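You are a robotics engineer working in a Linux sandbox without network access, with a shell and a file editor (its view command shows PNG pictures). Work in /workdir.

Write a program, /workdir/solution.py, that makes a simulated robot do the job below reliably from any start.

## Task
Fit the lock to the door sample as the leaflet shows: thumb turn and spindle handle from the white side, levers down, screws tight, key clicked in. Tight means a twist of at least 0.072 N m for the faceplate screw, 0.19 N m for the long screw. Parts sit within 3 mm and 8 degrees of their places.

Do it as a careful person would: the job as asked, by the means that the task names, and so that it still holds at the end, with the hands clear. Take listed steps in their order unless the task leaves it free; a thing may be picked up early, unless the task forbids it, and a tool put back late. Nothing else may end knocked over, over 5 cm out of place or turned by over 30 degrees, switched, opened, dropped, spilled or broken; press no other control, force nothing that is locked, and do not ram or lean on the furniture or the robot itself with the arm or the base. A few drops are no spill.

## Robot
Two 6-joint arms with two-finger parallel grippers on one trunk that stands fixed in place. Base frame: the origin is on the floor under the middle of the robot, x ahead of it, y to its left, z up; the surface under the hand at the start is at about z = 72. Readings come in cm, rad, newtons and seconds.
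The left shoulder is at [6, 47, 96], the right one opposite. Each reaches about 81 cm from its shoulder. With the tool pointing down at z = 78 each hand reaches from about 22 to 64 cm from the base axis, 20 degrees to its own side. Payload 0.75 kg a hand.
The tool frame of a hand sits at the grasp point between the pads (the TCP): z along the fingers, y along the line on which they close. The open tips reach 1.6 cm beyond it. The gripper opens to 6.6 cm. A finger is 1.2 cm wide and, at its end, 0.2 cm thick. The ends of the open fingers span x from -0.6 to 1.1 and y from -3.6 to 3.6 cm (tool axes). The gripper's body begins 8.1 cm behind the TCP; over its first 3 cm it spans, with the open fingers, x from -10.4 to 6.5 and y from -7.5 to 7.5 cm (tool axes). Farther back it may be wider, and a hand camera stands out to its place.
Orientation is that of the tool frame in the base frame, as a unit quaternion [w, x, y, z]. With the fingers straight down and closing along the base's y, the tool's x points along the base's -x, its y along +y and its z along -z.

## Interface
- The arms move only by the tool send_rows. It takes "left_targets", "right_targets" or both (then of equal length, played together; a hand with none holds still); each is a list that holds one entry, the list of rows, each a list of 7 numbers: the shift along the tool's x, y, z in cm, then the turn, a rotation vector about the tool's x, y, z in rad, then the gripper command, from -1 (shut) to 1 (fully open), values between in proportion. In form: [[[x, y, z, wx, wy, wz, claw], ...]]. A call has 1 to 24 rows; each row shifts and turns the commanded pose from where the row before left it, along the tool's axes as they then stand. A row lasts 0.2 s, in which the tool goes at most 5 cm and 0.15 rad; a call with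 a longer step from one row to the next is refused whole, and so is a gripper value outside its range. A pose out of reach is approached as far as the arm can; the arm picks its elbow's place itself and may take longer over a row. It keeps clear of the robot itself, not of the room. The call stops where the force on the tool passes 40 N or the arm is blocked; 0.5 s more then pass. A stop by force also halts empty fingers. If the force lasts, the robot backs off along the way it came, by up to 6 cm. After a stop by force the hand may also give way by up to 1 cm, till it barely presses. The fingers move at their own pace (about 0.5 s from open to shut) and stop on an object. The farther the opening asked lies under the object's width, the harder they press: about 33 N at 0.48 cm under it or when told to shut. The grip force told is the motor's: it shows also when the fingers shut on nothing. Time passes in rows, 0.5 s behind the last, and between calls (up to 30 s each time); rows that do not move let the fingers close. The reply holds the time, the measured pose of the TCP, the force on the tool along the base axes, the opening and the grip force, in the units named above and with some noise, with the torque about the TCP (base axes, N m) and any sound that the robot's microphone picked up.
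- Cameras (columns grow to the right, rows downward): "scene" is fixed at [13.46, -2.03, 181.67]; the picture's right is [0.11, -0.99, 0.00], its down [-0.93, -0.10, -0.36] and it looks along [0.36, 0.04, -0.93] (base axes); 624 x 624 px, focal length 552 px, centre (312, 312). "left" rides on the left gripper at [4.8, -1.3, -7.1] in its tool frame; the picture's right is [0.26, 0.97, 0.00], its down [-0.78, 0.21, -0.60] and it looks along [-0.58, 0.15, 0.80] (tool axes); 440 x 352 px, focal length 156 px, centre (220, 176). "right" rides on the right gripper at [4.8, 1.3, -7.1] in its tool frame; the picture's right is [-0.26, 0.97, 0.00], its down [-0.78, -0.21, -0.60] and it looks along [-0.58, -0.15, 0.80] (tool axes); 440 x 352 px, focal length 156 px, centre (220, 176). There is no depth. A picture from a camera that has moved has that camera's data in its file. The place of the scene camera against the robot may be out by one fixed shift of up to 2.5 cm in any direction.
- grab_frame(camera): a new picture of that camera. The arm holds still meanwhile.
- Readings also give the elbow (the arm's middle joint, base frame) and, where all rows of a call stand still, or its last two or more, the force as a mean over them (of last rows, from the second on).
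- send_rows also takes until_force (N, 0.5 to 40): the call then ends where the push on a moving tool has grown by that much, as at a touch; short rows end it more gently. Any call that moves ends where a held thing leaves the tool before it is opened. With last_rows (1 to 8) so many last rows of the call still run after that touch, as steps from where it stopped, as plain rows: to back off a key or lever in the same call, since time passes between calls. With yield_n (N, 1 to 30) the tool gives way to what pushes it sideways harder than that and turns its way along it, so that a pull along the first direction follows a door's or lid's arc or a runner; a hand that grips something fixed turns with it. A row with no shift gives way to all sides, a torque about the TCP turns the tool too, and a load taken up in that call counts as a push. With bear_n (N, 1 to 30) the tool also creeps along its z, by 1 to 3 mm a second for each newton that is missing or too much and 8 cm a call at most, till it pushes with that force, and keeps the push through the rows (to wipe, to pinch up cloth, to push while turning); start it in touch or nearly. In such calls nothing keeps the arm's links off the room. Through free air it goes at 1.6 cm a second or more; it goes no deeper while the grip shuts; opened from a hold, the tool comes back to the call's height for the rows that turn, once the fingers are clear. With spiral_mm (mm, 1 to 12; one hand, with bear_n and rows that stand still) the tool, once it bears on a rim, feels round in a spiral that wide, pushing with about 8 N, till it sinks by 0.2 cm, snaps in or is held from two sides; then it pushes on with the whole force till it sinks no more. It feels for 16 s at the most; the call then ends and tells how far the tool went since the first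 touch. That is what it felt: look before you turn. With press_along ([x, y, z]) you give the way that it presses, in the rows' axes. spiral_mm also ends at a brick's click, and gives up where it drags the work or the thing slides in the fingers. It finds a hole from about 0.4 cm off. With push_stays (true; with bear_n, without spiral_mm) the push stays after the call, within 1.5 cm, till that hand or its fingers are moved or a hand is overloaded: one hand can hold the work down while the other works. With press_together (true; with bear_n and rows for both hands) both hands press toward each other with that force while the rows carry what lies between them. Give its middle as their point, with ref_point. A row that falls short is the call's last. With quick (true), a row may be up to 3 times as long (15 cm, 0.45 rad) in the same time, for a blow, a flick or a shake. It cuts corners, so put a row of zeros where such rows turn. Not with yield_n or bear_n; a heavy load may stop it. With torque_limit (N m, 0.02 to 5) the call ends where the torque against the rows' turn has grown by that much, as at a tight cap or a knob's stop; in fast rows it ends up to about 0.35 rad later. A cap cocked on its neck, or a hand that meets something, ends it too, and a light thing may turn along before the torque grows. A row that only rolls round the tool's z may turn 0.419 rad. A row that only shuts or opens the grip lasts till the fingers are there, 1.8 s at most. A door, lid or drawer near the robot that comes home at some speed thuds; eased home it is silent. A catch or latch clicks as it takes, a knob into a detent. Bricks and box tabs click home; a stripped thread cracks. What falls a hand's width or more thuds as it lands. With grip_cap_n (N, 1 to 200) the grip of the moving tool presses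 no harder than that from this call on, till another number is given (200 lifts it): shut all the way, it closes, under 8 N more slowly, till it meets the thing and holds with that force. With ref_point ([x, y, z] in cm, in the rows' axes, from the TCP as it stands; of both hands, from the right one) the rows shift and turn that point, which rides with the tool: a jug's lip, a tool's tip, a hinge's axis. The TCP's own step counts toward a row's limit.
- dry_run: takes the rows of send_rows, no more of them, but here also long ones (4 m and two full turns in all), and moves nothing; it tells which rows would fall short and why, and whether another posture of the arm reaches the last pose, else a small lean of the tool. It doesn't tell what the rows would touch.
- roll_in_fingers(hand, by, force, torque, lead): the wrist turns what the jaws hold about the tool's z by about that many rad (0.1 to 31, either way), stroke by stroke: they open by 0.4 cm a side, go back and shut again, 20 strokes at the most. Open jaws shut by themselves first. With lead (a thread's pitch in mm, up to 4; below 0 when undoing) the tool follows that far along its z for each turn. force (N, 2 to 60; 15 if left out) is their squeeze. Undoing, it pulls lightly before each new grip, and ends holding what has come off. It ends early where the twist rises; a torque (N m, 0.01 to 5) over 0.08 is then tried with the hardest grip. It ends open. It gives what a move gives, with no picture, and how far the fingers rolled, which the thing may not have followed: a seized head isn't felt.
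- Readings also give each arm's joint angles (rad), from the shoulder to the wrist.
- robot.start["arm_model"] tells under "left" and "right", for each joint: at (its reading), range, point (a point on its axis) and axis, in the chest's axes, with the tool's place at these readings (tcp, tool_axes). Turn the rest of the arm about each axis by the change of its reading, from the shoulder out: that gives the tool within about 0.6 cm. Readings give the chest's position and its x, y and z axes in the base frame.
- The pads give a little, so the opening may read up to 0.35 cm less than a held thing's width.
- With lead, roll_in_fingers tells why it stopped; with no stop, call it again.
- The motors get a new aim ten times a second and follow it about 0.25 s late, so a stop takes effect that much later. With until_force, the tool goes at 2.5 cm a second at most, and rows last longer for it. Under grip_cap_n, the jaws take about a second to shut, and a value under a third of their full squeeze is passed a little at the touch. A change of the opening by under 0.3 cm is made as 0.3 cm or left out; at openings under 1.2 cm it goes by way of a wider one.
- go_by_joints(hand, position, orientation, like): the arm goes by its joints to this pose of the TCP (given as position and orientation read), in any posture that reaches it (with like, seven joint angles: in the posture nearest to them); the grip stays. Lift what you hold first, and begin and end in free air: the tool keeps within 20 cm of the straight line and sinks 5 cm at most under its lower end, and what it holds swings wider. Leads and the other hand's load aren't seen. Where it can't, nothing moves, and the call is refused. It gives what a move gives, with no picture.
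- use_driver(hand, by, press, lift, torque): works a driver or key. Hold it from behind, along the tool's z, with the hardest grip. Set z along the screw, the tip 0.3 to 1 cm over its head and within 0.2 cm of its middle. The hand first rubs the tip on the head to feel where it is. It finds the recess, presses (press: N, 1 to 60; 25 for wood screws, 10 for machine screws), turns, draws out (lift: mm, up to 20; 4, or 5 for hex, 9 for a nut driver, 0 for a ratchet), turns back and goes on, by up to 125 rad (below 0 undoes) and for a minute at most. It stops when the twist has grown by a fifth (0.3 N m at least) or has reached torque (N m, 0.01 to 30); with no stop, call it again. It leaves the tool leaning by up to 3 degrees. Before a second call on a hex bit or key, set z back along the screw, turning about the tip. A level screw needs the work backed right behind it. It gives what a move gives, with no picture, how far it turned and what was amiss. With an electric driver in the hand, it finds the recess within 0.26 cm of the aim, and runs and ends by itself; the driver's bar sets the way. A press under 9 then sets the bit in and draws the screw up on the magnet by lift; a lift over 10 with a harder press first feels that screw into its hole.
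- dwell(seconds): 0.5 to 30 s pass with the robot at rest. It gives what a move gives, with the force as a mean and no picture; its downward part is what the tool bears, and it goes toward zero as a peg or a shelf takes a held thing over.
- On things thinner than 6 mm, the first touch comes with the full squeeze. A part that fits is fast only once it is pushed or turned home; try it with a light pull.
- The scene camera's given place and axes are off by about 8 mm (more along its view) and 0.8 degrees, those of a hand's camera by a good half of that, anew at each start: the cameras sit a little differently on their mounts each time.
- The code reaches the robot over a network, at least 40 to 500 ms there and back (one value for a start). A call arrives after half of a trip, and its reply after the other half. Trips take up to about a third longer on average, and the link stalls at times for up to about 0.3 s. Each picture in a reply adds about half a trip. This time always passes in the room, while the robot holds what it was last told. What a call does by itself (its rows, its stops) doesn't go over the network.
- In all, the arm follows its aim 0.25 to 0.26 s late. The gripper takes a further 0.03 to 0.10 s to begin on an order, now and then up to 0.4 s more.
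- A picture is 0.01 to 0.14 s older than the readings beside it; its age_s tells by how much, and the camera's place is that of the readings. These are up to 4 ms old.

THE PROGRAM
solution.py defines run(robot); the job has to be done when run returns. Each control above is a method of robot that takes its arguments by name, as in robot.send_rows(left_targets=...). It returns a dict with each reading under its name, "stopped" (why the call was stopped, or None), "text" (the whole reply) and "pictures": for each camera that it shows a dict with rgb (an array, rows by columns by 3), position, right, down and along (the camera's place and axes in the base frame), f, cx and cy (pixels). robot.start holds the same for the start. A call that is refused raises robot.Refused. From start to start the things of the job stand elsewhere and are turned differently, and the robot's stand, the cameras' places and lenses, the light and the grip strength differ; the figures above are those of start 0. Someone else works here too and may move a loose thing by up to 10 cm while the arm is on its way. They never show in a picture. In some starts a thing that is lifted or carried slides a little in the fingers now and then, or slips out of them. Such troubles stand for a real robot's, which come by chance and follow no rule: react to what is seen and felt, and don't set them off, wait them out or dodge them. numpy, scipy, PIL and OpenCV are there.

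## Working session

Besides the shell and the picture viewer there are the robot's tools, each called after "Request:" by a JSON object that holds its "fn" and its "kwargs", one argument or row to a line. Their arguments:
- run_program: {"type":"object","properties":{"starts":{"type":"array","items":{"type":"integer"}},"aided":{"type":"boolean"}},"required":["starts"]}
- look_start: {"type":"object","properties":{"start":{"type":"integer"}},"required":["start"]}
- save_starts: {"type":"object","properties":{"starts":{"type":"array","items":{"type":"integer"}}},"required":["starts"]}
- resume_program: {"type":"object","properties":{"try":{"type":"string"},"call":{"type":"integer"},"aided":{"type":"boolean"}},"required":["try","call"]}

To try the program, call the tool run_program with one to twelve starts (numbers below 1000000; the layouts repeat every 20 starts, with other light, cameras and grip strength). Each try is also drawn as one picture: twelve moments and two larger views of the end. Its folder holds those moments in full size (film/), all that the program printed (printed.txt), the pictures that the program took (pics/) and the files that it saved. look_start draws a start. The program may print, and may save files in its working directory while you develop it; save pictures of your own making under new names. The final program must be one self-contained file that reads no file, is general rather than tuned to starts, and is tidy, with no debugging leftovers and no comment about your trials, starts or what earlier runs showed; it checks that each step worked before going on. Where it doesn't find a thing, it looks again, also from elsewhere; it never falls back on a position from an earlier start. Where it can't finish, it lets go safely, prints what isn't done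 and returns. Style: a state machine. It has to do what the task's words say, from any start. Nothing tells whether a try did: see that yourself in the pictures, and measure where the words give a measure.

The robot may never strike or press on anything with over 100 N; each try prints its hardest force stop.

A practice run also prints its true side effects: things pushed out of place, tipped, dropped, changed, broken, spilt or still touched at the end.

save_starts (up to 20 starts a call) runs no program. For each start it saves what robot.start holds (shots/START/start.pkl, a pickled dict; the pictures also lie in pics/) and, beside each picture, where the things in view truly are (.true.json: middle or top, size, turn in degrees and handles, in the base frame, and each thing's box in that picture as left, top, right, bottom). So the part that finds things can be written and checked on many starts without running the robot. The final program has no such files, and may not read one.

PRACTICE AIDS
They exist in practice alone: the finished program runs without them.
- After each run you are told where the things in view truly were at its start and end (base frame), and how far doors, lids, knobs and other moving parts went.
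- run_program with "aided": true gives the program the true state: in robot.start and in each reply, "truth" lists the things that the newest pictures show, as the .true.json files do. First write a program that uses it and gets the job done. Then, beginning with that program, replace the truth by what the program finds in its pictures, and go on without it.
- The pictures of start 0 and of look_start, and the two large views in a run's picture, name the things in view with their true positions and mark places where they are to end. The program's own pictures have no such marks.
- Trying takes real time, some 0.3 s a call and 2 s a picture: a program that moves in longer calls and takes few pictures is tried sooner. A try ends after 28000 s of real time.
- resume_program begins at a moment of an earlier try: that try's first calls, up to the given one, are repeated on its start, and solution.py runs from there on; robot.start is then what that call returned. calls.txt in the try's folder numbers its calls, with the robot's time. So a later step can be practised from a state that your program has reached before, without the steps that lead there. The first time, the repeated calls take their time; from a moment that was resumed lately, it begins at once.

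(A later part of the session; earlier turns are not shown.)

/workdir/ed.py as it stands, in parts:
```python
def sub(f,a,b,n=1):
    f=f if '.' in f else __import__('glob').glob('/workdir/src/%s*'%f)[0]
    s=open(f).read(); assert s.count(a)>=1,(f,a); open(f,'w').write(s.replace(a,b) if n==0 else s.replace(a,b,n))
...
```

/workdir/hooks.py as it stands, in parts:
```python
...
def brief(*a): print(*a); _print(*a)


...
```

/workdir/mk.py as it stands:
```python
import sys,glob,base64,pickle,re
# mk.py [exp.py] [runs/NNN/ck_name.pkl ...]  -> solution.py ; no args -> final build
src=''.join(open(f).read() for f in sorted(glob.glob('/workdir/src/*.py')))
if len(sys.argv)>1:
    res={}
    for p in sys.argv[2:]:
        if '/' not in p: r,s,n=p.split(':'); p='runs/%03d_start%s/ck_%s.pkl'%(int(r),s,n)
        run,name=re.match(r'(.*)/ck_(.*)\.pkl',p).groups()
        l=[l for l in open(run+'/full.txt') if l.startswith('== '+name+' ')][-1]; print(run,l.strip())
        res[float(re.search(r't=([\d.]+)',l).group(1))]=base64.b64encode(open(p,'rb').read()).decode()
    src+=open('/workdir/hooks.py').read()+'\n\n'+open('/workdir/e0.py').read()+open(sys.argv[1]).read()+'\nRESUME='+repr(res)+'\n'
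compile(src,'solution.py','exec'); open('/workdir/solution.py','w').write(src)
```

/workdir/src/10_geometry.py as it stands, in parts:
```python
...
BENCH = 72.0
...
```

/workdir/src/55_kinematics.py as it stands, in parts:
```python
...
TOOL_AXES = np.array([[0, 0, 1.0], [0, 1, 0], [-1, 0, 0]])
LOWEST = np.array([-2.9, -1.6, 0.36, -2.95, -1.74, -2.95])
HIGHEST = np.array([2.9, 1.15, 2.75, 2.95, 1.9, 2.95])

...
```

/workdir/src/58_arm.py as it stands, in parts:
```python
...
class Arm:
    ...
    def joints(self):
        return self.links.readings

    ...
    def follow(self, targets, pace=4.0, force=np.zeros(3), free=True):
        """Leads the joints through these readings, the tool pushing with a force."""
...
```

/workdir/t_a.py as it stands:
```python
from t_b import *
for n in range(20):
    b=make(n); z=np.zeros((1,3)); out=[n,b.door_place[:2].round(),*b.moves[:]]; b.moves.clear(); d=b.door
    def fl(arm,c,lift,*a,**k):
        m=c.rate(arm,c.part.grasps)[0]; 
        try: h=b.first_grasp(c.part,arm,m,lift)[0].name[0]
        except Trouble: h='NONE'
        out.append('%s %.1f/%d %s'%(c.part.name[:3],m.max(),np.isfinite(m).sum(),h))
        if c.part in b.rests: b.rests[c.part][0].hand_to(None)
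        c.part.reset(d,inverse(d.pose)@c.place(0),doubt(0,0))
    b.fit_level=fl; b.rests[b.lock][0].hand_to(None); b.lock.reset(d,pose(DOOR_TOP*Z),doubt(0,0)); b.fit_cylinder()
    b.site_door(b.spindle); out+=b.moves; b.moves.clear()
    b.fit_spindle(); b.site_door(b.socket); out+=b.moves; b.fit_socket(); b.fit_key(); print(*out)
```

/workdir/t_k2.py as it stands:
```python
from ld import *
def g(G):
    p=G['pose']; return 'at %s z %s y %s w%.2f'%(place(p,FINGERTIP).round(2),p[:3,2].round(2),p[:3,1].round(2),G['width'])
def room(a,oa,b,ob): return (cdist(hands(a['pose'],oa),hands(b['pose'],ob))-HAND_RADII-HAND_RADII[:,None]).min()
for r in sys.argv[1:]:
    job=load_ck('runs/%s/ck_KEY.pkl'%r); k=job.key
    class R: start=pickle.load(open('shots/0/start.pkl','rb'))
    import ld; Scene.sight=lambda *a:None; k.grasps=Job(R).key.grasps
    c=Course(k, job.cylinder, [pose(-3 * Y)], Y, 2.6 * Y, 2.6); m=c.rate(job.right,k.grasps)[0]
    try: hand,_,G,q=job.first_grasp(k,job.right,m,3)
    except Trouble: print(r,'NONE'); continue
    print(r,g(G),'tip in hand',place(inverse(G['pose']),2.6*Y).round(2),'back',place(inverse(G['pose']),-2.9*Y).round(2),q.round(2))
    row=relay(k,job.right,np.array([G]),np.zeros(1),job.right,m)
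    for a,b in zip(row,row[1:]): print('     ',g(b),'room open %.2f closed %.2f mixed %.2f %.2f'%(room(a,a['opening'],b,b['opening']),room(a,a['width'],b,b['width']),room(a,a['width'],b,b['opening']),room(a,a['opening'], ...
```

```bash
cd /workdir && grep -h "joints allow" runs/089_start11*/calls.txt | head -5; head -c 1500 runs/089_start113/calls.txt; grep -h "out of reach" runs/08*/full.txt | head -10; cat src/30_models.py
```

```text
1 1.6 s send_rows
2 4.2 s send_rows
3 4.3 s grab_frame
4 7.1 s send_rows
5 7.2 s grab_frame
6 10.0 s send_rows
7 10.1 s grab_frame
8 12.7 s send_rows
9 12.8 s grab_frame
10 15.2 s send_rows
11 15.3 s grab_frame
12 17.9 s send_rows
13 18.9 s send_rows
14 21.3 s send_rows
15 21.3 s grab_frame
16 24.1 s send_rows
17 24.2 s grab_frame
18 27.1 s send_rows
19 27.1 s grab_frame
20 29.6 s send_rows
21 29.6 s grab_frame
22 32.2 s send_rows
23 32.3 s grab_frame
24 34.9 s send_rows
25 41.8 s send_rows
26 42.6 s send_rows
27 42.7 s grab_frame
28 48.4 s send_rows
29 49.3 s send_rows
30 54.7 s send_rows
31 54.8 s grab_frame
32 60.5 s send_rows
33 61.3 s send_rows
34 62.3 s send_rows
35 65.1 s send_rows
36 65.2 s grab_frame
37 68.3 s send_rows
38 68.3 s grab_frame
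39 71.3 s send_rows
40 71.4 s grab_frame
41 73.9 s send_rows
42 74.0 s grab_frame
43 76.6 s send_rows
44 76.7 s grab_frame
45 79.5 s send_rows
46 80.5 s send_rows
47 83.2 s send_rows
48 83.3 s grab_frame
49 86.1 s send_rows
50 86.2 s grab_frame
51 89.1 s send_rows
52 89.2 s grab_frame
53 92.0 s send_rows
54 92.1 s grab_frame
55 94.9 s send_rows
56 95.0 s grab_frame
57 97.8 s send_rows
58 133.2 s send_rows
59 134.4 s send_rows
60 134.5 s grab_frame
61 140.2 s send_rows
62 141.4 s send_rows
63 146.8 s send_rows
64 150.8 s send_rows
65 150.9 s grab_frame
66 156.6 s send_rows
67 160.6 s send_rows
68 161.9 s send_rows
69 162.9 s send_rows
70 167.7 s send_rows
71 167.8 s grab_frame
72 169.4 s send_rows
73 169.5 s grab_frame
74 171.1 s s  [205] right hand out of reach, approached as far as the arm can: row 8 (row 8: the arm can't take that pose from this posture; short by 0.5 cm and 0.052 rad)
  [579] right hand out of reach, approached as far as the arm can: row 4 (row 4: the arm can't take that pose from this posture; short by 0.8 cm and 0.052 rad)
  [368] right hand out of reach, approached as far as the arm can: row 22 (row 22: the arm can't take that pose from this posture; short by 1.3 cm and 0.122 rad)
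  [217] right hand out of reach, approached as far as the arm can: row 7 (row 7: the arm can't take that pose from this posture; short by 0.3 cm and 0.052 rad)
  [390] right hand out of reach, approached as far as the arm can: row 11 (row 11: the arm can't take that pose from this posture; short by 1.4 cm and 0.07 rad)
  [203] right hand out of reach, approached as far as the arm can: row 6 (row 6: the arm can't take that pose from this posture; short by 1.5 cm and 0.105 rad)


# ----------------------------------------------------------------------------
# The things of the job.
# ----------------------------------------------------------------------------

DOOR_TOP, PLATE_FACE, HOLE_HEIGHT, PROUD = 18.5, 2.92, 13.5, 0.9
PILOT_X, LONG_SCREW_X, SPINDLE_X, CYLINDER_X = 10.1, -5.2, 3.5, -3.5
NECK, BEND, LEVER, TUBE, SPINDLE = 4.65, 1.38, 10.85, 0.95, 7.6
SCREWS = [("near screw", 2.4, (0, 4, 1.45)), ("far screw", 2.4, (0, 0, 1.45)), ("long screw", 5.8, (0, -4, 1.75))]
FINGERTIP = np.array([0.35, 0, 1.1])


def door_shape(lock_in=False, from_left=False):
    """Origin under the middle of the base; y to the white side, x to the spindle's end."""
    s, floor = Shape(), DOOR_TOP - 0.3
    s.LEAST = 0.58
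    colour, y = ("grey", 2) if from_left else ("green", -2)
    s.block((-14.5, -8.5, 0), (14.5, 8.5, 1.9), DARK, 0.5, without=[-Z])
    s.block((-13.52, -1.97, 1.9), (13.52, 1.97, floor), without=[Z])
    if not lock_in:
        s.outline([(-11.62, -1.2, DOOR_TOP), (11.62, -1.2, DOOR_TOP),
                   (11.62, 1.2, DOOR_TOP), (-11.62, 1.2, DOOR_TOP)], Z, ANY, 0.5)
        s.outline([(-7.66, -0.8, floor), (7.66, -0.8, floor), (7.66, 0.8, floor), (-7.66, 0.8, floor)], Z, DARK)
    for side in (-1, 1):
        face = side * PLATE_FACE
        s.tint("grey", (-13, side * 7, 1.5), (13, side * 7, 1.5), 6)
        s.tint(colour, (-12.5, y, 7 + 3 * side), (12.5, y, 7 + 3 * side), 8)
        s.edge((-13.52, side * 1.97, DOOR_TOP), (13.52, side * 1.97, DOOR_TOP), Z, side * Y)
        s.edge((side * 13.52, -1.97, DOOR_TOP), (side * 13.52, 1.97, DOOR_TOP), Z, side * X)
        s.box((-13.52, side * 1.2, floor), (13.52, side * 1.97, DOOR_TOP))
        s.box((side * 11.62, -1.97, floor), (side * 13.52, 1.97, DOOR_TOP))
        s.box((-8.5, side * 1.97, 11.5), (7.5, face, 15.5))
        s.outline([(-8.5, face, 11.5), (7.5, face, 11.5), (7.5, face, 15.5), (-8.5, face, 15.5)], side * Y)
        s.ring((SPINDLE_X, face, HOLE_HEIGHT), side * Y, 0.7, DARK, 2)
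        s.ring((CYLINDER_X, face, HOLE_HEIGHT), side * Y, 0.93, DARK, 2, arc=2.4)
        s.outline([(-4.2, face, 12.91), (-6.08, face, 12.91), (-6.08, face, 14.09), (-4.2, face, 14.09)],
                  side * Y, DARK, 2, closed=False)
        if not lock_in:
            s.ring((side * PILOT_X, 0, floor), Z, 0.25, DARK, 2)
    return s


def lock_shape():
    """Origin in the middle of the faceplate's top; x to the latch."""
    s = Shape()
    s.tint("grey", (-11, 0, 0), (-3.5, 0, 0), 5)
    s.tint("grey", (8.5, 0, 0), (11, 0, 0), 3)
    s.tint("yellow", (-1.4, 0, 0.8), (0.7, 0, 0.8), 3)
    s.tint("yellow", (4.8, 0, 0.5), (6.2, 0, 0.5), 2)
    s.box((-11.5, -1.11, -0.3), (11.5, 1.11, 0))
    s.outline([(-11.5, -1.11, 0), (11.5, -1.11, 0), (11.5, 1.11, 0), (-11.5, 1.11, 0)], Z)
    s.ring((LONG_SCREW_X, 0, 0), Z, 0.25, DARK, 2)
    s.block((-2.12, -0.41, 0), (1.37, 0.41, 1.96), WARM, 2)
    slope = unit(Z - 1.2 * Y)
    s.edge((4.2, 0.45, 1.17), (6.8, 0.45, 1.17), Y, slope, WARM)
    s.border((4.2, -0.49, 0), (6.8, -0.49, 0), slope, -Y, WARM)
    s.border((4.2, 0.45, 0), (6.8, 0.45, 0), Y, -Z, WARM)
    s.box((4.2, -0.05, 0), (6.8, 0.45, 0.5))
    s.box((4.2, 0.35, 0), (6.8, 0.45, 1))
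    for side, x in ((-1, 4.2), (1, 6.8)):
        s.ring((side * PILOT_X, 0, 0), Z, 0.285, DARK, 3)
        s.edge((x, -0.49, 0), (x, 0.45, 1.17), slope, side * X, WARM)
        s.edge((x, 0.45, 0), (x, 0.45, 1.17), Y, side * X, WARM)
    s.block((-7.5, -0.65, -7.4), (7.5, 0.65, -0.3), without=[Z])
    return s


def cylinder_shape():
    """Origin on the barrel's axis beside the screw hole; y to the thumb turn, x away from the tail."""
    s = Shape()
    s.STEP, s.LEAST = 0.12, 0.38
    s.tint("yellow", (0, -2.3, 0.2), (0, 2.3, 0.2), 4)
    s.tint("yellow", (-1.7, -2.3, 0.2), (-1.7, 2.3, 0.2), 4)
    s.tint("grey", (-0.8, 4.8, 0.2), (0.8, 4.8, 0.2), 3)
    s.rod((0, -2.99, 0), (0, 3.12, 0), 0.8, WARM)
    s.ring((0, -2.99, 0), -Y, 0.8, WARM, rim=True, arc=2.5)
    s.block((-2.48, -2.7, -0.465), (-0.6, 2.98, 0.465), WARM, without=[X, -Y])
    s.block((-2.43, -2.99, -0.44), (-0.65, -2.7, 0.44), WARM, without=[X, Y])
    s.ring((-1.725, 0, 0.465), Z, 0.375, DARK, 2)
    s.outline([(-0.48, -3, -0.15), (0.48, -3, -0.15), (0.48, -3, 0.15), (-0.48, -3, 0.15)], -Y, DARK, 2)
    s.border((-0.69, -2.7, 0.47), (-0.69, 3.0, 0.47), unit(Z - 0.5 * X), X, ANY, 0.7)
    s.rod((0, 3.12, 0), (0, 3.74, 0), 1.25, GREY, 0.5)
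    s.ring((0, 3.12, 0), -Y, 1.25, GREY, 0.5, rim=True)
    s.ring((0, 3.74, 0), Y, 1.25, GREY, 0.5, rim=True)
    s.block((-1.47, 3.77, -0.49), (1.47, 5.93, 0.49), GREY, 0.4, [-Y], rounding=0.2)
    return s


def key_shape():
    """Origin at the shoulder; y along the blade, z across its flat."""
    s = Shape()
    s.STEP = 0.1
    s.tint("red", (-0.5, -1.6, 0), (0.5, -1.6, 0), 3)
    s.tint("grey", (0, 0.6, 0), (0, 2.1, 0), 3)
    s.block((-1.25, -2.9, -0.37), (1.25, -0.27, 0.37), RED, rounding=0.2)
    s.box((-0.44, -0.27, -0.11), (0.44, 2.6, 0.11))
    for z in (-0.11, 0.11):
        s.outline([(-0.44, 0.1, z), (-0.44, 2.6, z), (0.44, 2.6, z), (0.44, 0.1, z)], np.sign(z) * Z, GREY, 1.5, False)
    return s


def driver_shape():
    """Origin at the bit's tip; z up the body, x away from the end of the bar that stands out."""
    s = Shape()
    s.tint("yellow", (0, 0, 12), (0, 0, 21.5), 3)
    s.tint("red", (-2.7, 0, 10.2), (-2, 0, 10.2), 2)
    s.block((-2.1, -2.1, 11.15), (2.1, 2.1, 22), WARM, 0.5, rounding=0.7)
    s.rod((0, 0, 9.4), (0, 0, 11.15), 1.4, DARK)
    s.rod((0, 0, 8.6), (0, 0, 9.4), 0.63, DARK, taper=0.96)
    s.ring((0, 0, 9.4), -Z, 1.4, DARK, 0.5, rim=True)
    s.ring((0, 0, 8.6), -Z, 0.63, DARK, rim=True)
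    s.rod((0, 0, 0.8), (0, 0, 8.6), 0.32)
    s.rod((0, 0, 0), (0, 0, 0.8), 0.08, ANY, 3, taper=0.275)
    s.ring((0, 0, 0), -Z, 0.08, ANY, 3, rim=True)
    for y in (-2.11, 2.11):
        s.outline([(-1.3, y, 12.6), (1.3, y, 12.6), (1.3, y, 19), (-1.3, y, 19)], np.sign(y) * Y, DARK, 0.5)
    s.block((-3.0, -0.39, 9.78), (-1.35, 0.39, 10.64), RED, 0.5, without=[X])
    return s


def screw_shape(length):
    """Origin on top of the head; z up."""
    s = Shape()
    s.STEP, s.LEAST, s.length = 0.1, 0.45, length
    s.tint("grey", (0, 0, -0.2), (0, 0, 0.3 - length), 5)
    s.ring((0, 0, 0), Z, 0.415, ANY, 3)
    s.rod((0, 0, -0.35), (0, 0, 0), 0.415)
    s.rod((0, 0, 0.05 - length), (0, 0, -0.35), 0.225, ANY, 2)
    s.ring((0, 0, -length), -Z, 0.21, ANY, 1, rim=True)
    return s


def handle_shape(spindle):
    """Origin at the neck's free end; y along the neck to the bend, the lever along -z."""
    s = Shape()
    s.LEAST = 0.45
    path = [(0, NECK + BEND * (np.sin(a) - 1), BEND * (np.cos(a) - 1)) for a in np.linspace(0, np.pi / 2, 4)]
    for a, b in zip([(0, 0, 0), *path], [*path, (0, NECK, -LEVER)]):
        s.rod(a, b, TUBE)
    s.tint("grey", (0, 0.6, 0), (0, 3.2, 0), 4)
    s.tint("grey", (0, NECK, -1.4), (0, NECK, 0.6 - LEVER), 6)
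    s.ring((0, 0, 0), -Y, TUBE, ANY, 2, rim=True)
    s.ring((0, NECK, -LEVER), -Z, TUBE, ANY, 2, rim=True)
    if spindle:
        s.tint("grey", (0, 0.5 - SPINDLE, 0), (0, -1, 0), 6)
        for z in (-0.9, 0.9):
            s.tint("wood", (0, 1 - SPINDLE, z), (0, -1.5, z), 5)
        s.block((-0.35, -SPINDLE, -0.35), (0.35, 0, 0.35), without=[Y])
    return s


def block_shape(low, high, weight=0.3):
    s = Shape()
    s.block(low, high, ANY, weight, without=[-Z])
    return s


def stand_shape(screws=()):
    """Origin in the middle of its top; with the screws that are given."""
    s = block_shape((-2, -6, -4.5), (2, 6, 0))
    s.tint("wood", (0, -6, 1.2), (0, 6, 1.2), 4)
    for screw in screws:
        head = (*screw.local[:2, 3], 1.2)
        s.tint("grey", head, head, 1)
        s = s.joined(screw.shape, screw.local)
    return s


def tool_block_shape():
    s = block_shape((-3.5, -5.25, 0), (3.5, 5.25, 7))
    s.ring((0, 0, 7), Z, 0.52, DARK, 3)
    return s


def leaflet_shape():
    """Origin under the middle of its foot; the board leans back along x."""
    s = Shape()
    s.STEP, low, high = 0.8, np.array([-9.65, 0, 0.2]), np.array([5.3, 0, 26.5])
    face = unit(np.cross(high - low, Y))
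    for level in (low + 0.06 * (high - low), (low + high) / 2):
        s.tint("grey", level - 20 * Y, level + 20 * Y, 15)
    s.outline([low - 21 * Y, low + 21 * Y, high + 21 * Y, high - 21 * Y], face, BRIGHT)
    s.solids.append((pose((low + high) / 2 - face, axes(face, Y)), np.array([21, 15.1, 1]), False))
    return s


def rest_shape(plate, pedestal):
    """A plate on the bench with a pedestal 2 cm high; each is given by two corners."""
    s = block_shape((*plate[0], 0), (*plate[1], 0.5))
    s.box((*pedestal[0], 0.5), (*pedestal[1], 2))
    return s


def finger_shape(opening):
    """The edges of the fingers that their own camera sees, in the tool's frame."""
    s = Shape()
    s.STEP = 0.1
    for side in (-1, 1):
        def inner(x, z):
            return np.array([x, side * (opening / 2 + 0.105 * (1.6 - z)), z])

        face = unit([0, -side, -0.105])
        s.border(inner(-0.1, 1.62), inner(0.81, 1.62), face, Z, DARK, 2)
        s.border(inner(-0.1, 1.62), inner(-2.56, -5), face, -X, DARK)
        s.border(inner(1.07, -4.27), inner(1.97, -5.22), face, -X, DARK)
        s.border(inner(0.8, -5.51), inner(1.7, -5.51), face, Z, DARK)
        s.border(inner(0.92, -3.5), inner(1.07, -4.27), face, -X, DARK)
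        s.border((0.81, side * (opening / 2 + 0.39), 1.62), (1.59, side * (opening / 2 + 1.91), -2.08), X, side * Y, DARK)
        for x in (-1.2, 0.02, 1.23):
            s.ring(inner(x, -6.14), face, 0.1, DARK, 0.5)
    return s


def finger_hull(opening, side):
    corners = np.array([(0.8, 0, 1.6), (-0.2, 0, 1.6), (0.8, 0.35, 1.6), (2.9, 0.7, -5), (2.9, 2.3, -5), (-2.6, 0.7, -5),
                        (2.5, 0.7, -6.5), (2.5, 2.3, -6.5), (-3, 0.7, -6.9), (-3, 2.3, -6.9)])
    return (corners + Y * opening / 2) * [1, side, 1]


def hand_balls():
    """Balls that fill out the shut gripper: centres, their shifts for each cm of opening, and radii."""
    finger = [((0.15, 0.6), 0.27, 1.35, 0.32), ((-0.1, 0.62), 0.55, 0.45, 0.47), ((-0.35, 0.7), 0.85, -0.7, 0.62),
              ((-0.75, 0.85), 1.2, -2.2, 0.82), ((-1.3, 0, 1.3), 1.4, -4, 0.95), ((-1.7, 1.5), 1.7, -6.2, 1.4)]
    fingers = [(x, side * y, z, r, side / 2) for xs, y, z, r in finger for x in xs for side in (-1, 1)]
    body = [(x, y, -9.7, 1.9, 0) for x in (-2.2, 0, 2.2) for y in (-6, -3, 0, 3, 6)]
    body += [(5, y, -8.3, 1.8, 0) for y in (-1.2, 1.2)] + [(-8.2, y, -10.3, 2.6, 0) for y in (-1.2, 1.2)]
    balls = np.array(fingers + body + [(-4, 0, -13, 2.5, 0), (0, 0, -14, 3.5, 0), (0, 0, -19, 4, 0)])
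    return balls[:, :3], np.outer(balls[:, 4], Y), balls[:, 3]


HAND_CENTRES, HAND_SHIFTS, HAND_RADII = hand_balls()


def hands(tools, openings):
    """The centres of the gripper's balls at tool poses and openings."""
    return place(tools, HAND_CENTRES + np.multiply.outer(openings, HAND_SHIFTS))
```

```bash
cd /workdir && cat e1.py; cat > e2.py <<'E'
def develop(job):
    arm = job.right
    job.scene.floor = BENCH
    q = np.array([0.0, 0.6, 0.9, 0, 0.6, 0]); arm.follow([q])
    for s, e in ((1.1, .40), (1.15, .38), (1.18, .36), (1.2, .36), (1.215, .36), (1.24, .36), (1.15, .33), (1.15, .3), (1.15, .27), (1.15, .24), (1.15, .21)):
        q = np.array([0.0, s, e, 0, -0.5, 0])
        arm.follow([q]); brief(s, e, arm.joints.round(3).tolist(), arm.aim.round(3).tolist(), arm.measured[:3, 3])
    raise SystemExit
E
python3 mk.py e2.py; ls shots/5/pics
```

```text
def develop(job): pass
000_left.json
000_left.png
000_left.true.json
000_right.json
000_right.png
000_right.true.json
000_scene.json
000_scene.png
000_scene.true.json
```

Request:
{"fn": "look_start", "kwargs": {
  "start": 5
}}

```text
clock: 0.0
left_position: [32.15, 14.61, 101.42]
left_orientation: [-0.006, 0.001, 1.0, 0.006]
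left_contact_force: [0.3, -0.4, -0.4]
left_ft_torque: [-0.01, -0.01, 0.01]
left_grip_width: 6.59
left_grip_force: 0.0
left_joint angles: [0.892, 0.209, 0.0, 1.45, 0.002, 1.497, 0.888]
left_elbow: [13.62, 37.6, 124.1]
right_position: [28.12, -6.55, 106.0]
right_orientation: [-0.003, -0.002, 1.0, -0.007]
right_contact_force: [0.4, 0.2, -0.1]
right_ft_torque: [-0.01, 0.06, 0.01]
right_grip_width: 6.59
right_grip_force: 0.0
right_joint angles: [1.072, 0.382, 0.0, 1.042, 0.0, 1.733, 1.068]
right_elbow: [14.0, -32.27, 121.6]
chest position: [-0.01, 0.0, 96.0]
chest axes: [[1.0, 0.0, 0.0], [0.0, 1.0, 0.0], [0.0, 0.0, 1.0]]
pictures: runs/090_start5/pics/000_scene.png, runs/090_start5/pics/000_right.png, runs/090_start5/pics/000_left.png
```

View /workdir/runs/090_start5/pics/000_scene.png

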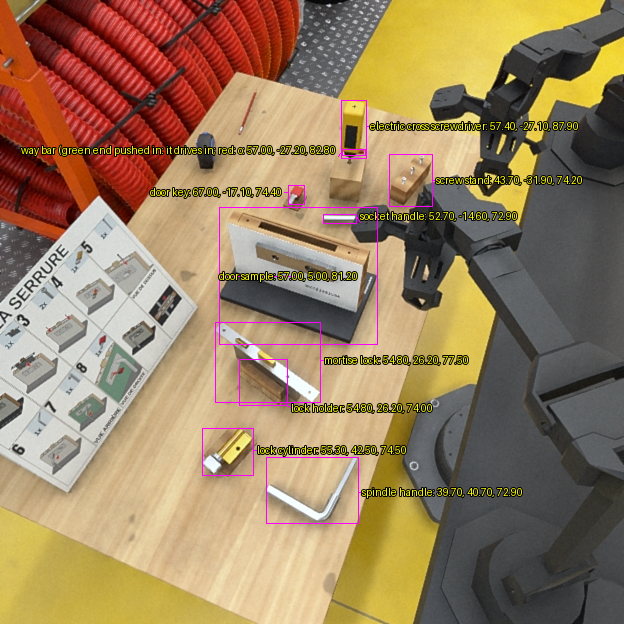

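Request:
{"fn": "run_program", "kwargs": {
  "starts": [5]
}}

```text
start 5: the program ran to its end; ended at 24 s after 12 calls; force stops 0; side effects: none; picture: runs/091_start5/film.png
truly, at the start (base frame, cm): mortise lock middle [54.8, 26.2, 77.5], turned -106.0 degrees; lock cylinder middle [55.3, 42.5, 74.5], turned -175.0 degrees; spindle handle middle [39.7, 40.7, 72.9], turned -7.0 degrees; socket handle middle [52.7, -14.6, 72.9], turned 21.0 degrees; door key middle [67.0, -17.1, 74.4], turned -93.0 degrees; door sample middle [57.0, 5.0, 81.2], turned -90.0 degrees; lock holder middle [54.8, 26.2, 74.0], turned -106.0 degrees; electric cross screwdriver middle [57.4, -27.1, 87.9], turned -79.0 degrees; way bar (green end pushed in: it drives in; red: o middle [57.0, -27.2, 82.8], slid to 0.5 (shut -0.5, open 0.5); screw stand middle [43.7, -31.9, 74.2], turned -104.0 degrees
truly, at the end (base frame, cm): mortise lock middle [54.8, 26.2, 77.5], turned -106.0 degrees; lock cylinder middle [55.3, 42.5, 74.5], turned -175.0 degrees; spindle handle middle [39.7, 40.7, 72.9], turned -7.0 degrees; socket handle middle [52.7, -14.6, 72.9], turned 21.0 degrees; door key middle [67.0, -17.1, 74.4], turned -93.0 degrees; door sample middle [57.0, 5.0, 81.2], turned -90.0 degrees; lock holder middle [54.8, 26.2, 74.0], turned -106.0 degrees
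truly, parts that move: way bar (green end pushed in: it drives in; red: o slides from -5 (shut) to 5 (open) mm: 5 at the start, 5 to 5 on the way, 5 at the end
1.1 0.4 [-0.003, 1.112, 0.384, 0.017, -0.494, 0.007] [0.0, 1.103, 0.382, 0.0, -0.503, 0.008] [ 82.27 -47.38 116.95]
1.15 0.38 [-0.003, 1.157, 0.365, 0.017, -0.503, 0.007] [-0.0, 1.142, 0.377, 0.0, -0.509, 0.002] [ 82.84 -47.39 114.5 ]
1.18 0.36 [-0.003, 1.181, 0.355, 0.016, -0.501, 0.007] [-0.0, 1.168, 0.362, 0.0, -0.507, -0.002] [ 83.17 -47.37 113.1 ]
1.2 0.36 [-0.002, 1.198, 0.357, 0.019, -0.497, -0.003] [-0.0, 1.187, 0.364, 0.0, -0.508, -0.005] [ 83.53 -47.37 111.57]
1.215 0.36 [-0.001, 1.216, 0.354, 0.026, -0.5, -0.015] [-0.0, 1.203, 0.363, 0.0, -0.509, -0.004] [ 83.74 -47.35 110.38]
1.24 0.36 [-0.001, 1.231, 0.383, 0.012, -0.514, 0.005] [-0.0, 1.227, 0.366, 0.0, -0.509, -0.0] [ 84.06 -47.22 108.08]
1.15 0.33 [-0.001, 1.16, 0.298, 0.017, -0.483, 0.0] [-0.0, 1.115, 0.332, 0.0, -0.505, -0.001] [ 82.24 -47.26 117.08]
1.15 0.3 [-0.001, 1.137, 0.316, 0.03, -0.51, -0.016] [-0.0, 1.106, 0.307, 0.0, -0.511, -0.001] [ 81.72 -47.38 118.39]
1.15 0.27 [-0.002, 1.136, 0.295, 0.016, -0.511, 0.004] [-0.0, 1.111, 0.273, 0.0, -0.507, 0.002] [ 81.33 -47.32 119.47]
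1.15 0.24 [-0.002, 1.122, 0.302, 0.026, -0.53, -0.008] [-0.0, 1.111, 0.239, 0.0, -0.507, 0.001] [ 80.87 -47.42 120.53]
1.15 0.21 [-0.002, 1.104, 0.303, 0.026, -0.544, -0.009] [-0.0, 1.115, 0.206, 0.0, -0.503, 0.003] [ 80.27 -47.43 121.99]
```

```bash
cd /workdir && cat ed.py ld.py && python3 - <<'E'
from ed import *
sub('55','HIGHEST = np.array([2.9, 1.15,','HIGHEST = np.array([2.9, 1.21,')
sub('55','LOWEST = np.array([-2.9, -1.6, 0.36,','LOWEST = np.array([-2.9, -1.6, 0.34,')
E
python3 mk.py e1.py; time python3 t_k3.py 0 2 4 5 11 13 14 17 2>&1 | cut -c1-200
```

```text
def sub(f,a,b,n=1):
    f=f if '.' in f else __import__('glob').glob('/workdir/src/%s*'%f)[0]
    s=open(f).read(); assert s.count(a)>=1,(f,a); open(f,'w').write(s.replace(a,b) if n==0 else s.replace(a,b,n))
def cut(f,a,b,new):
    f=f if '.' in f else __import__('glob').glob('/workdir/src/%s*'%f)[0]
    s=open(f).read(); i=s.index(a); j=len(s) if b is None else s.index(b,i+1); open(f,'w').write(s[:i]+new+s[j:])
import glob,sys
exec(''.join(open(f).read() for f in sorted(glob.glob('/workdir/src/*.py')))+open('/workdir/hooks.py').read(),globals())
print=_print
def load_ck(p): return unpickle(open(p,'rb').read())['job']
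def desc(tool):
    a = tool[:3, 2]; return '%.0f/%.0f%s' % (np.degrees(np.arctan2(a[1], a[0])), np.degrees(np.arcsin(-a[2])), 'u' if tool[2, 0] > 0 else 'd')
0 [ 68. -18.]   -8
   len 0: 3.1   -8/40d | 5: 3.3   -1/45d | 10: 3.4    6/44d | 15: 3.0    9/29d | 20: 2.2   15/28d | 25: 1.6   22/31d | 30: -
   len.9 0: 3.2   -8/40d | 5: 3.4   -1/45d | 10: 3.5    6/44d | 15: 3.4    9/29d | 20: 2.6   15/28d | 25: - | 30: -
   head 0: 2.9   54/57d | 5: 3.3   46/54d | 10: 3.4   43/48d | 15: 3.2   43/38d | 20: 2.9   37/35d | 25: 2.7   32/33d | 30: 3.1   29/27d
   blade 0: 3.5   33/49d | 5: 3.6   41/28d | 10: 3.3   34/29d | 15: 3.5   29/27d | 20: 3.3   23/27d | 25: 2.9   14/28d | 30: 2.2   -2/29u
   flat 0: - | 5: - | 10: - | 15: 3.5    7/30u | 20: 3.4    2/35d | 25: 3.5    7/40u | 30: 3.6    7/45d
2 [ 64. -19.]    7
   len 0: 4.6    7/50d | 5: 4.6   16/55d | 10: 3.9   -6/39d | 15: 3.2  -11/34d | 20: 2.0  -16/28d | 25: - | 30: -
   len.9 0: 4.7    7/50d | 5: 4.7   16/55d | 10: 4.2   30/63d | 15: 3.5  -11/34d | 20: 2.4  -16/28d | 25: - | 30: -
   head 0: 3.5   51/69d | 5: 3.7   42/65d | 10: 3.7   36/61d | 15: 3.6   24/59d | 20: 2.1  -24/48u | 25: 1.8  -27/39u | 30: 1.8  -28/30d
   blade 0: 4.5   38/54d | 5: 4.3   14/55d | 10: 4.2    7/50u | 15: 3.9    7/45u | 20: 3.8    3/40d | 25: 4.0   26/30d | 30: 3.5   13/29d
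   flat 0: - | 5: - | 10: - | 15: 4.5   27/30d | 20: 4.3    7/35d | 25: 4.4    2/40d | 30: 4.5    7/45d
4 [ 67. -18.]    3
   len 0: - | 5: - | 10: 3.6   20/54d | 15: 3.2   20/29d | 20: 2.5   26/28d | 25: - | 30: -
   len.9 0: - | 5: 1.8   15/65u | 10: 3.6   20/54d | 15: 3.6   20/29d | 20: 2.9   26/28d | 25: - | 30: -
   head 0: - | 5: 2.9   46/62d | 10: 3.1   45/55d | 15: 3.1   44/49d | 20: 2.7   42/42d | 25: 2.7   40/36d | 30: 3.1   40/27d
   blade 0: 3.7   44/49u | 5: 3.7   48/35d | 10: 3.6   45/29d | 15: 3.9   40/27d | 20: 3.3   36/24d | 25: 2.9   19/31u | 30: -
   flat 0: - | 5: - | 10: - | 15: 3.5   23/30d | 20: 3.1   23/35d | 25: 2.9   43/40d | 30: 3.3   28/45d
5 [ 67. -17.]   -3
   len 0: 2.4   -3/55d | 5: - | 10: - | 15: - | 20: - | 25: - | 30: -
   len.9 0: 2.5   -3/55d | 5: - | 10: - | 15: - | 20: - | 25: - | 30: -
   head 0: - | 5: - | 10: - | 15: 2.0   -3/60u | 20: - | 25: - | 30: -
   blade 0: 2.9   14/59d | 5: 2.6    4/55d | 10: 2.7   -3/50u | 15: 2.0   -3/45u | 20: 2.4   -7/40u | 25: 2.3   -6/35u | 30: 2.1   -6/30u
   flat 0: - | 5: - | 10: - | 15: 2.1   -3/30d | 20: 2.9   -8/35d | 25: 3.0   -8/40u | 30: 2.5   -3/45d
len 0 0.43   -3/60d lee -0.04 driver | 0.30   -3/55d lee 0.03 driver | 0.22   -3/60u lee -0.01 tool block
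len 5 0.16  -11/50d lee -0.00 tool block | -0.14  -12/55u lee -0.03 tool block | -0.35  -10/45d lee 0.03 tool block
len 10 -0.54  -17/44u lee -0.04 tool block | -0.63  -16/39d lee -0.03 tool block | -0.78  -15/29d lee -0.03 tool block
len 15 -1.12   25/57d lee 0.07 driver | -1.71   25/57u lee 0.09 driver | -1.78   20/48d lee 0.08 tool block
len 20 -1.79   27/46d lee 0.13 tool block | -2.12   24/42d lee 0.01 tool block | -2.31   27/46u lee 0.14 tool block
len 25 -2.21   28/36d lee 0.12 tool block | -2.50   30/40u lee 0.14 driver | -2.72   28/36u lee 0.06 tool block
len.9 0 0.43   -3/60d lee -0.02 driver | 0.30   -3/55d lee 0.04 driver | 0.15   -3/60u lee 0.01 tool block
len.9 5 0.54  -12/55d lee -0.04 tool block | 0.00  -11/50d lee 0.01 tool block | -0.29  -12/55u lee -0.02 tool block
len.9 10 -0.21  -17/44d lee -0.04 tool block | -0.46  -16/39d lee -0.02 tool block | -0.58  -17/44u lee -0.03 tool block
len.9 15 -1.28   25/57d lee 0.08 driver | -1.83   20/48d lee 0.14 driver | -1.87   25/57u lee 0.10 driver
len.9 20 -1.99   27/46d lee 0.15 tool block | -2.32   24/42d lee 0.16 tool block | -2.51   27/46u lee 0.15 tool block
len.9 25 -2.29   28/36d lee 0.11 tool block | -2.50   30/40u lee 0.15 driver | -2.70   28/36u lee 0.06 tool block
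head 0 -2.23   64/48u lee 0.05 driver | -2.33   68/38d lee 0.03 tool block | -2.35   64/48d lee 0.06 driver
head 5 -1.98   23/68d lee -0.01 driver | -2.22   60/42d lee 0.10 tool block | -2.71   57/46d lee 0.11 driver
head 10 0.23   -3/65u lee -0.04 rest | -0.24    8/65d lee -0.00 driver | -0.95   17/63d lee 0.07 driver
head 15 0.08   -3/60u lee 0.04 rest | 0.07  -12/60u lee -0.02 rest | -0.75    6/60d lee 0.09 driver
head 20 -0.06   -3/55u lee 0.09 rest | -0.07  -17/54u lee -0.01 rest | -0.07  -10/55u lee 0.04 rest
head 25 -0.18  -20/48u lee -0.02 rest | -0.19   -3/50u lee 0.12 rest | -0.20  -15/49u lee 0.04 rest
blade 0 0.52    6/60d lee -0.02 rest | 0.47   14/59d lee 0.04 tool block | -0.03   21/57d lee 0.08 tool block
blade 5 0.46   -3/55u lee -0.02 rest | 0.32    4/55d lee 0.04 tool block | -0.27   11/54d lee 0.08 tool block
blade 10 0.40   -3/50u lee 0.03 rest | 0.38   -9/50u lee -0.02 rest | -0.25    3/50d lee 0.07 tool block
blade 15 0.33   -8/45u lee 0.01 rest | 0.32  -13/44u lee -0.04 rest | 0.14  -13/44d lee -0.01 driver
blade 20 0.28   -7/40u lee 0.03 rest | 0.28  -11/39u lee -0.02 rest | 0.27  -15/38d lee -0.03 rest
blade 25 0.25  -16/33d lee -0.05 rest | 0.25  -13/34u lee -0.03 rest | 0.24  -10/34u lee 0.00 rest
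flat 0 -2.50    2/15d lee 0.01 tool block | -2.50    7/15d lee 0.03 tool block | -2.50   -3/15d lee -0.03 tool block
flat 5 -1.44   -3/20d lee 0.01 tool block | -1.44    2/20d lee 0.04 tool block | -1.44   -8/20d lee -0.03 rest
flat 10 -0.37   -3/25d lee 0.04 tool block | -0.37   -8/25d lee -0.00 rest | -0.70    2/25d lee 0.07 tool block
flat 15 0.51   -8/30d lee 0.02 rest | 0.51  -13/30u lee -0.04 rest | 0.14   -3/30d lee 0.06 tool block
flat 20 0.54  -13/35d lee -0.02 rest | 0.05   -3/35d lee 0.07 tool block | -1.43   17/35u lee 0.16 tool block
flat 25 0.58   -8/40u lee 0.03 rest | 0.03   -3/40d lee 0.07 tool block | -0.75  -13/40d lee 0.00 tool block
11 [ 68. -18.]   -3
   len 0: 3.5   -3/40d | 5: 3.7    4/45d | 10: 3.7   12/49d | 15: 3.1   14/29d | 20: 2.4   20/28d | 25: - | 30: -
   len.9 0: 3.6   -3/40d | 5: 3.8    4/45d | 10: 3.8   12/49d | 15: 3.5   14/29d | 20: 2.8   20/28d | 25: - | 30: -
   head 0: - | 5: 3.0   40/62d | 10: 3.1   33/58d | 15: 3.1   33/52d | 20: 2.4   36/42d | 25: 2.5   34/36d | 30: -
   blade 0: 3.7   33/52d | 5: 3.6   23/50d | 10: 3.4   14/48d | 15: 3.5   32/30d | 20: 3.6   28/27d | 25: 2.9   19/28d | 30: 2.3    3/29u
   flat 0: - | 5: - | 10: - | 15: 3.7    7/30d | 20: 3.6    7/35d | 25: 3.6    2/40u | 30: 3.6    7/45u
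13 [ 70. -20.]    4
   len 0: 3.3    4/45d | 5: 3.3   12/50d | 10: 3.3   19/49d | 15: - | 20: - | 25: - | 30: -
   len.9 0: 3.5    4/45d | 5: 3.4   12/50d | 10: 3.5   19/49d | 15: - | 20: - | 25: - | 30: -
   head 0: - | 5: - | 10: - | 15: 2.0   28/57d | 20: - | 25: - | 30: -
   blade 0: 2.9   45/49d | 5: 3.2   40/45d | 10: 3.0   21/48d | 15: 2.8    9/45d | 20: 3.2   35/27d | 25: 2.6   26/28d | 30: 2.5    4/30d
   flat 0: - | 5: - | 10: - | 15: 3.2    4/30d | 20: 3.2    4/35d | 25: 3.3    4/40d | 30: 3.4    9/45d
14 [ 66. -13.]   36
   len 0: 3.7   36/50d | 5: 3.8   28/50d | 10: 3.4   21/49d | 15: 2.4   15/43d | 20: 2.0   13/28d | 25: 1.5    6/31d | 30: -
   len.9 0: 3.8   36/50d | 5: 3.8   28/50d | 10: 3.7   21/49d | 15: 3.0   15/43d | 20: 2.5   13/28d | 25: - | 30: -
   head 0: - | 5: - | 10: - | 15: - | 20: 1.9    5/48u | 25: 2.0   -4/33d | 30: 2.4   -1/27d
   blade 0: 2.9   27/60u | 5: 3.3   29/55u | 10: 3.4   36/50d | 15: 3.2    9/38u | 20: 3.2   10/32d | 25: 3.3   14/28d | 30: 2.7   42/29d
   flat 0: - | 5: - | 10: - | 15: 3.4   11/30d | 20: 3.5   11/35d | 25: 3.6   11/40d | 30: 3.7   11/45u
17 [ 66. -16.]    6
   len 0: 3.8    6/45d | 5: 3.8   14/50d | 10: 3.6   21/49d | 15: 3.1   23/29d | 20: 2.4   29/28d | 25: 1.8   36/31d | 30: -
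   len.9 0: 3.9    6/45d | 5: 3.9   14/50d | 10: 3.8   23/54d | 15: 3.6   23/29d | 20: 2.8   29/28d | 25: - | 30: -
   head 0: - | 5: 3.0   64/50u | 10: 3.2   63/40u | 15: 3.2   61/30d | 20: 3.3   55/28d | 25: 3.2   48/29d | 30: 3.0   43/27d
   blade 0: 3.6   47/49u | 5: 3.6   26/52d | 10: 3.7   48/29d | 15: 3.8   43/27d | 20: 3.7   37/27d | 25: 3.2   28/28d | 30: 2.9    9/30u
   flat 0: - | 5: - | 10: - | 15: 3.7   11/30d | 20: 3.7    6/35d | 25: 3.7    6/40d | 30: 3.6   11/45d
real	0m5.608s
user	0m9.178s
sys	0m0.215s
```

```bash
cd /workdir && grep "took . key" runs/0[78]*/full.txt | cut -c6-150; grep -c . runs/088*/full.txt; grep "^== " runs/088_start105/full.txt runs/088_start104/full.txt runs/089_start111/full.txt| grep "SOCKET\|KEY"
```

```text
076_start46/full.txt: took r key w2.43 68/75u q[0.6 1.1 0.9 0.1 1.  1.6]
076_start46/full.txt: took l key w0.13 -122/47u q[0.6 0.7 1.  0.8 1.5 0.2]
076_start46/full.txt: took r key w2.39 107/2u q[0.4 0.7 1.8 1.6 1.5 0.2]
078_start81/full.txt: took r key w2.38 88/80d q[ 0.4  0.7  1.5  0.2  0.8 -1.3]
078_start81/full.txt: took l key w0.11 -100/27u q[0.8 0.7 0.9 1.  1.  0.8]
078_start81/full.txt: took r key w2.38 49/46u q[ 1.1  0.6  1.2 -0.3  0.5 -1.9]
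078_start94/full.txt: took r key w5.39 37/50d q[ 0.5  1.1  0.9  0.3  0.4 -0.3]
078_start94/full.txt: took l key w0.13 -108/8u q[0.6 0.7 1.  1.6 1.2 1.2]
078_start94/full.txt: took r key w2.38 96/17u q[0.8 0.6 1.3 1.5 0.8 0.7]
078_start98/full.txt: took r key w2.38 82/60d q[ 0.3  1.   1.2  0.6  0.9 -1.5]
078_start98/full.txt: took l key w0.12 -95/17u q[0.8 0.7 1.2 1.5 0.8 0.8]
078_start98/full.txt: took r key w2.38 77/41u q[0.6 0.3 1.8 0.9 0.7 2.5]
081_start100/full.txt: took r key w5.41 -8/40d q[ 0.6  1.1  1.  -1.1  0.6  1.5]
081_start100/full.txt: took l key w0.20 -113/18u q[0.6 0.8 1.  1.3 1.4 1.3]
081_start100/full.txt: took r key w2.38 111/12u q[0.4 0.4 1.8 1.4 1.4 0.6]
081_start102/full.txt: took r key w5.41 7/50u q[ 0.5  1.   1.2 -0.8  0.4 -2.1]
081_start102/full.txt: took l key w0.20 -96/22u q[0.6 0.7 1.1 1.4 0.9 0.3]
081_start102/full.txt: took r key w2.38 111/6u q[0.6 0.8 1.4 1.6 1.4 0.5]
081_start106/full.txt: took r key w2.45 66/74u q[0.6 1.  0.9 0.1 1.  1.6]
081_start107/full.txt: took r key w2.42 79/40u q[-0.   1.1  1.1  1.1  1.1  1. ]
089_start111/full.txt: took r key w5.40 -3/40d q[ 0.6  1.1  1.1 -1.1  0.5  1.5]
089_start111/full.txt: took l key w0.19 -110/10u q[0.5 0.7 1.3 1.5 1.4 0.6]
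089_start111/full.txt: took r key w2.40 102/3u q[0.6 0.6 1.4 1.7 1.2 0.2]
089_start112/full.txt: took r key w2.38 -141/90d q[0.5 1.  1.1 0.  1.1 1.4]
089_start112/full.txt: took l key w0.13 -124/27u q[ 0.5  0.7  1.2  1.1  1.5 -0.2]
089_start112/full.txt: took r key w2.38 32/39u q[ 1.2  0.7  1.2 -0.8  0.6 -1.4]
089_start115/full.txt: took r key w2.46 -1/59d q[ 0.6  1.   1.  -0.5  0.7  0. ]
089_start115/full.txt: took l key w0.12 -98/24u q[0.6 0.4 1.6 1.4 1.  0.3]
089_start115/full.txt: took r key w2.38 43/26u q[ 1.2  0.3  1.9 -1.9  0.4 -0.4]
089_start117/full.txt: took r key w5.38 6/50d q[ 0.6  1.1  1.  -0.6  0.5  0.9]
089_start117/full.txt: took l key w0.59 -115/-2u q[0.5 0.6 1.6 1.6 1.5 0.4]
089_start119/full.txt: took r key w2.37 119/80d q[ 0.5  1.1  0.9  0.2  1.3 -1.6]
089_start119/full.txt: took l key w0.11 -111/38u q[0.7 0.5 1.  0.9 1.4 0.8]
089_start119/full.txt: took r key w2.41 55/52u q[ 1.1  0.6  1.  -0.2  0.9 -1.9]
089_start136/full.txt: took r key w2.50 56/74d q[ 0.4  1.   1.   0.2  0.9 -1.6]
089_start136/full.txt: took l key w0.21 -88/41u q[0.7 0.2 1.7 0.9 0.9 0.8]
089_start136/full.txt: took r key w2.39 100/29u q[ 0.9  0.7  1.2 -2.  -0.8 -0.8]
runs/088_start103/full.txt:128
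runs/088_start104/full.txt:127
runs/088_start105/full.txt:122
runs/088_start108/full.txt:88
runs/088_start109/full.txt:129
runs/088_start110/full.txt:132
runs/088_start105/full.txt:== ROOM_FOR_SOCKET  call 560  t=1278.8  cpu 133
runs/088_start105/full.txt:== SOCKET  call 560  t=1278.8  cpu 133
runs/088_start104/full.txt:== ROOM_FOR_SOCKET  call 565  t=1119.4  cpu 158
runs/088_start104/full.txt:== SOCKET  call 565  t=1119.4  cpu 158
runs/089_start111/full.txt:== ROOM_FOR_SOCKET  call 515  t=982.0  cpu 130
runs/089_start111/full.txt:== SOCKET  call 515  t=982.0  cpu 130
runs/089_start111/full.txt:== KEY  call 640  t=1212.1  cpu 150
```

```bash
cd /workdir && python3 t_k2.py 089_start111 089_start113 089_start117 089_start115 089_start112 089_start119 089_start136 2>&1 | cut -c1-220; time python3 t_a.py
```

```text
089_start111 at [ 0.04 -1.77 -0.09] z [ 0.41  0.31 -0.86] y [-0.91  0.14 -0.38] w2.55 tip in hand [-3.78  0.61  2.37] back [ 1.38 -0.15  0.66] [ 0.37  0.96  1.05  0.21  0.62 -1.2 ]
      at [0.  1.6 0. ] z [ 0.71 -0.71  0.  ] y [-0. -0. -1.] w0.22 room open 2.45 closed 2.23 mixed 2.20 2.52
      at [ 0.   -1.72 -0.06] z [ 0.    0.82 -0.57] y [1. 0. 0.] w2.55 room open 2.92 closed 2.42 mixed 2.81 2.54
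089_start113 at [ 0.38 -0.15 -0.32] z [ 0.77  0.   -0.64] y [0. 1. 0.] w5.40 tip in hand [0.35 2.75 0.6 ] back [ 0.35 -2.75  0.6 ] [ 0.51  1.01  1.16 -1.17  0.4   1.43]
      at [0.  0.9 0. ] z [-0.97 -0.26  0.  ] y [-0. -0. -1.] w0.22 room open 1.34 closed 0.65 mixed 0.80 1.12
      at [ 0.   -1.72 -0.06] z [ 0.    0.82 -0.57] y [1. 0. 0.] w2.55 room open 1.64 closed 1.36 mixed 1.35 1.65
089_start117 at [ 0.04 -1.75 -0.08] z [ 0.41  0.46 -0.79] y [-0.91  0.2  -0.35] w2.55 tip in hand [-3.46  0.89  3.01] back [ 1.3  -0.22  0.5 ] [ 0.31  0.98  1.08  0.69  0.64 -1.73]
      at [0.  1.6 0. ] z [ 0.71 -0.71  0.  ] y [-0. -0. -1.] w0.22 room open 2.31 closed 2.10 mixed 2.08 2.36
      at [ 0.   -1.72 -0.06] z [ 0.    0.82 -0.57] y [1. 0. 0.] w2.55 room open 2.92 closed 2.42 mixed 2.81 2.54
089_start115 at [ 0.02 -1.77 -0.09] z [ 0.21  0.33 -0.92] y [-0.98  0.07 -0.2 ] w2.55 tip in hand [-3.78  0.31  2.47] back [ 1.38 -0.08  0.63] [ 0.53  0.94  1.04 -0.12  0.77 -0.31]
      at [0.  1.6 0. ] z [ 0.87 -0.5   0.  ] y [-0. -0. -1.] w0.22 room open 2.59 closed 2.38 mixed 2.44 2.55
      at [ 0.   -1.72 -0.06] z [ 0.    0.82 -0.57] y [1. 0. 0.] w2.55 room open 2.84 closed 2.39 mixed 2.69 2.51
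089_start112 at [ 0.  -1.8 -0.1] z [ 0. -0. -1.] y [1. 0. 0.] w2.55 tip in hand [4.75 0.   1.  ] back [-0.75  0.    1.  ] [0.46 0.9  1.04 0.03 1.15 1.39]
      at [0.  1.6 0. ] z [-0.71 -0.71  0.  ] y [0. 0. 1.] w0.22 room open 2.89 closed 2.54 mixed 2.56 2.93
      at [ 0.   -1.72 -0.06] z [ 0.    0.82 -0.57] y [1. 0. 0.] w2.55 room open 2.92 closed 2.42 mixed 2.81 2.54
089_start119 at [ 0.  -1.8 -0.1] z [ 0. -0. -1.] y [1. 0. 0.] w2.55 tip in hand [4.75 0.   1.  ] back [-0.75  0.    1.  ] [ 0.55  1.    0.85 -0.03  1.35  1.61]
      at [0.  1.6 0. ] z [-0.71 -0.71  0.  ] y [0. 0. 1.] w0.22 room open 2.89 closed 2.54 mixed 2.56 2.93
      at [ 0.   -1.72 -0.06] z [ 0.    0.82 -0.57] y [1. 0. 0.] w2.55 room open 2.92 closed 2.42 mixed 2.81 2.54
089_start136 at [ 0.02 -1.78 -0.1 ] z [ 0.21  0.17 -0.96] y [-0.98  0.04 -0.2 ] w2.55 tip in hand [-3.98  0.16  1.75] back [ 1.43 -0.04  0.81] [ 0.39  0.94  1.01  0.15  0.98 -1.61]
      at [0.  1.6 0. ] z [-0.97 -0.26  0.  ] y [0. 0. 1.] w0.22 room open 2.14 closed 2.16 mixed 2.04 2.22
      at [ 0.   -1.72 -0.06] z [ 0.    0.82 -0.57] y [1. 0. 0.] w2.55 room open 2.53 closed 2.28 mixed 2.33 2.45
0 [52.  0.] [-13.   0.] cyl 5.6/45 l spi 6.0/45 l soc 5.9/45 r key 5.6/45 r
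1 [52. -5.] [-14.   0.] cyl 5.6/45 l spi 6.0/45 l soc 5.9/45 r key 5.6/45 r
2 [57.  5.] [-8.  0.] cyl 5.6/45 l [3. 0.] spi 6.0/45 l soc 4.7/36 r key 5.6/45 r
3 [57.  0.] [-11.   1.] cyl 5.6/45 l [6. 0.] spi 5.6/45 l soc 5.3/43 r key 5.6/45 r
4 [57. -5.] [-9.  1.] cyl 5.6/45 l [5. 0.] spi 4.6/32 l soc 5.6/45 r key 5.6/45 r
5 [57.  5.] [-15.   0.] cyl 5.6/45 l spi 6.0/45 l soc 5.9/45 r key 5.6/45 r
6 [52. 10.] [-7. -1.] cyl 5.6/45 l spi 6.0/45 l soc 5.8/45 r key 5.6/45 r
7 [57. -5.] [-13.  -2.] cyl 5.6/45 l spi 6.0/45 l soc 6.0/42 r key 5.6/45 r
8 [57. -5.] [-9.  1.] cyl 5.6/45 l spi 6.0/45 l soc 6.0/45 r key 5.6/45 r
9 [52.  0.] [-11.   0.] cyl 5.6/45 l spi 6.0/45 l soc 5.9/45 r key 5.6/45 r
10 [57.  5.] [-8.  0.] cyl 5.6/45 l spi 6.0/45 l soc 5.3/35 r key 5.6/45 r
11 [52.  0.] [-4. -4.] cyl 5.6/45 l spi 6.0/45 l soc 6.0/45 r key 5.6/45 r
12 [52.  0.] [-6. -1.] cyl 5.6/45 l spi 6.0/45 l soc 5.9/45 r key 5.6/45 r
13 [57. -5.] [-15.   0.] cyl 5.6/45 l spi 6.0/45 l soc 6.0/45 r key 5.6/45 r
14 [57.  5.] [-14.   2.] cyl 5.6/45 l spi 6.0/45 l soc 5.9/45 r key 5.6/45 r
15 [52.  5.] [-10.   0.] cyl 5.6/45 l spi 6.0/45 l soc 5.9/45 r key 5.6/45 r
16 [62.  5.] [-13.   0.] cyl 5.6/45 l [9. 1.] spi 4.2/29 l [-6.  0.] soc 4.5/31 r key 5.6/45 r
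17 [57.  0.] [-11.  -2.] cyl 5.6/45 l spi 6.0/45 l soc 5.9/45 r key 5.6/45 r
18 [57. -5.] [-11.   0.] cyl 5.6/45 l [-3.  0.] spi 6.0/45 l soc 6.0/45 r key 5.6/45 r
19 [57.  5.] [-15.   0.] cyl 5.6/45 l spi 6.0/45 l soc 5.9/45 r key 5.6/45 r
real	1m27.695s
user	1m39.672s
sys	0m0.530s
```

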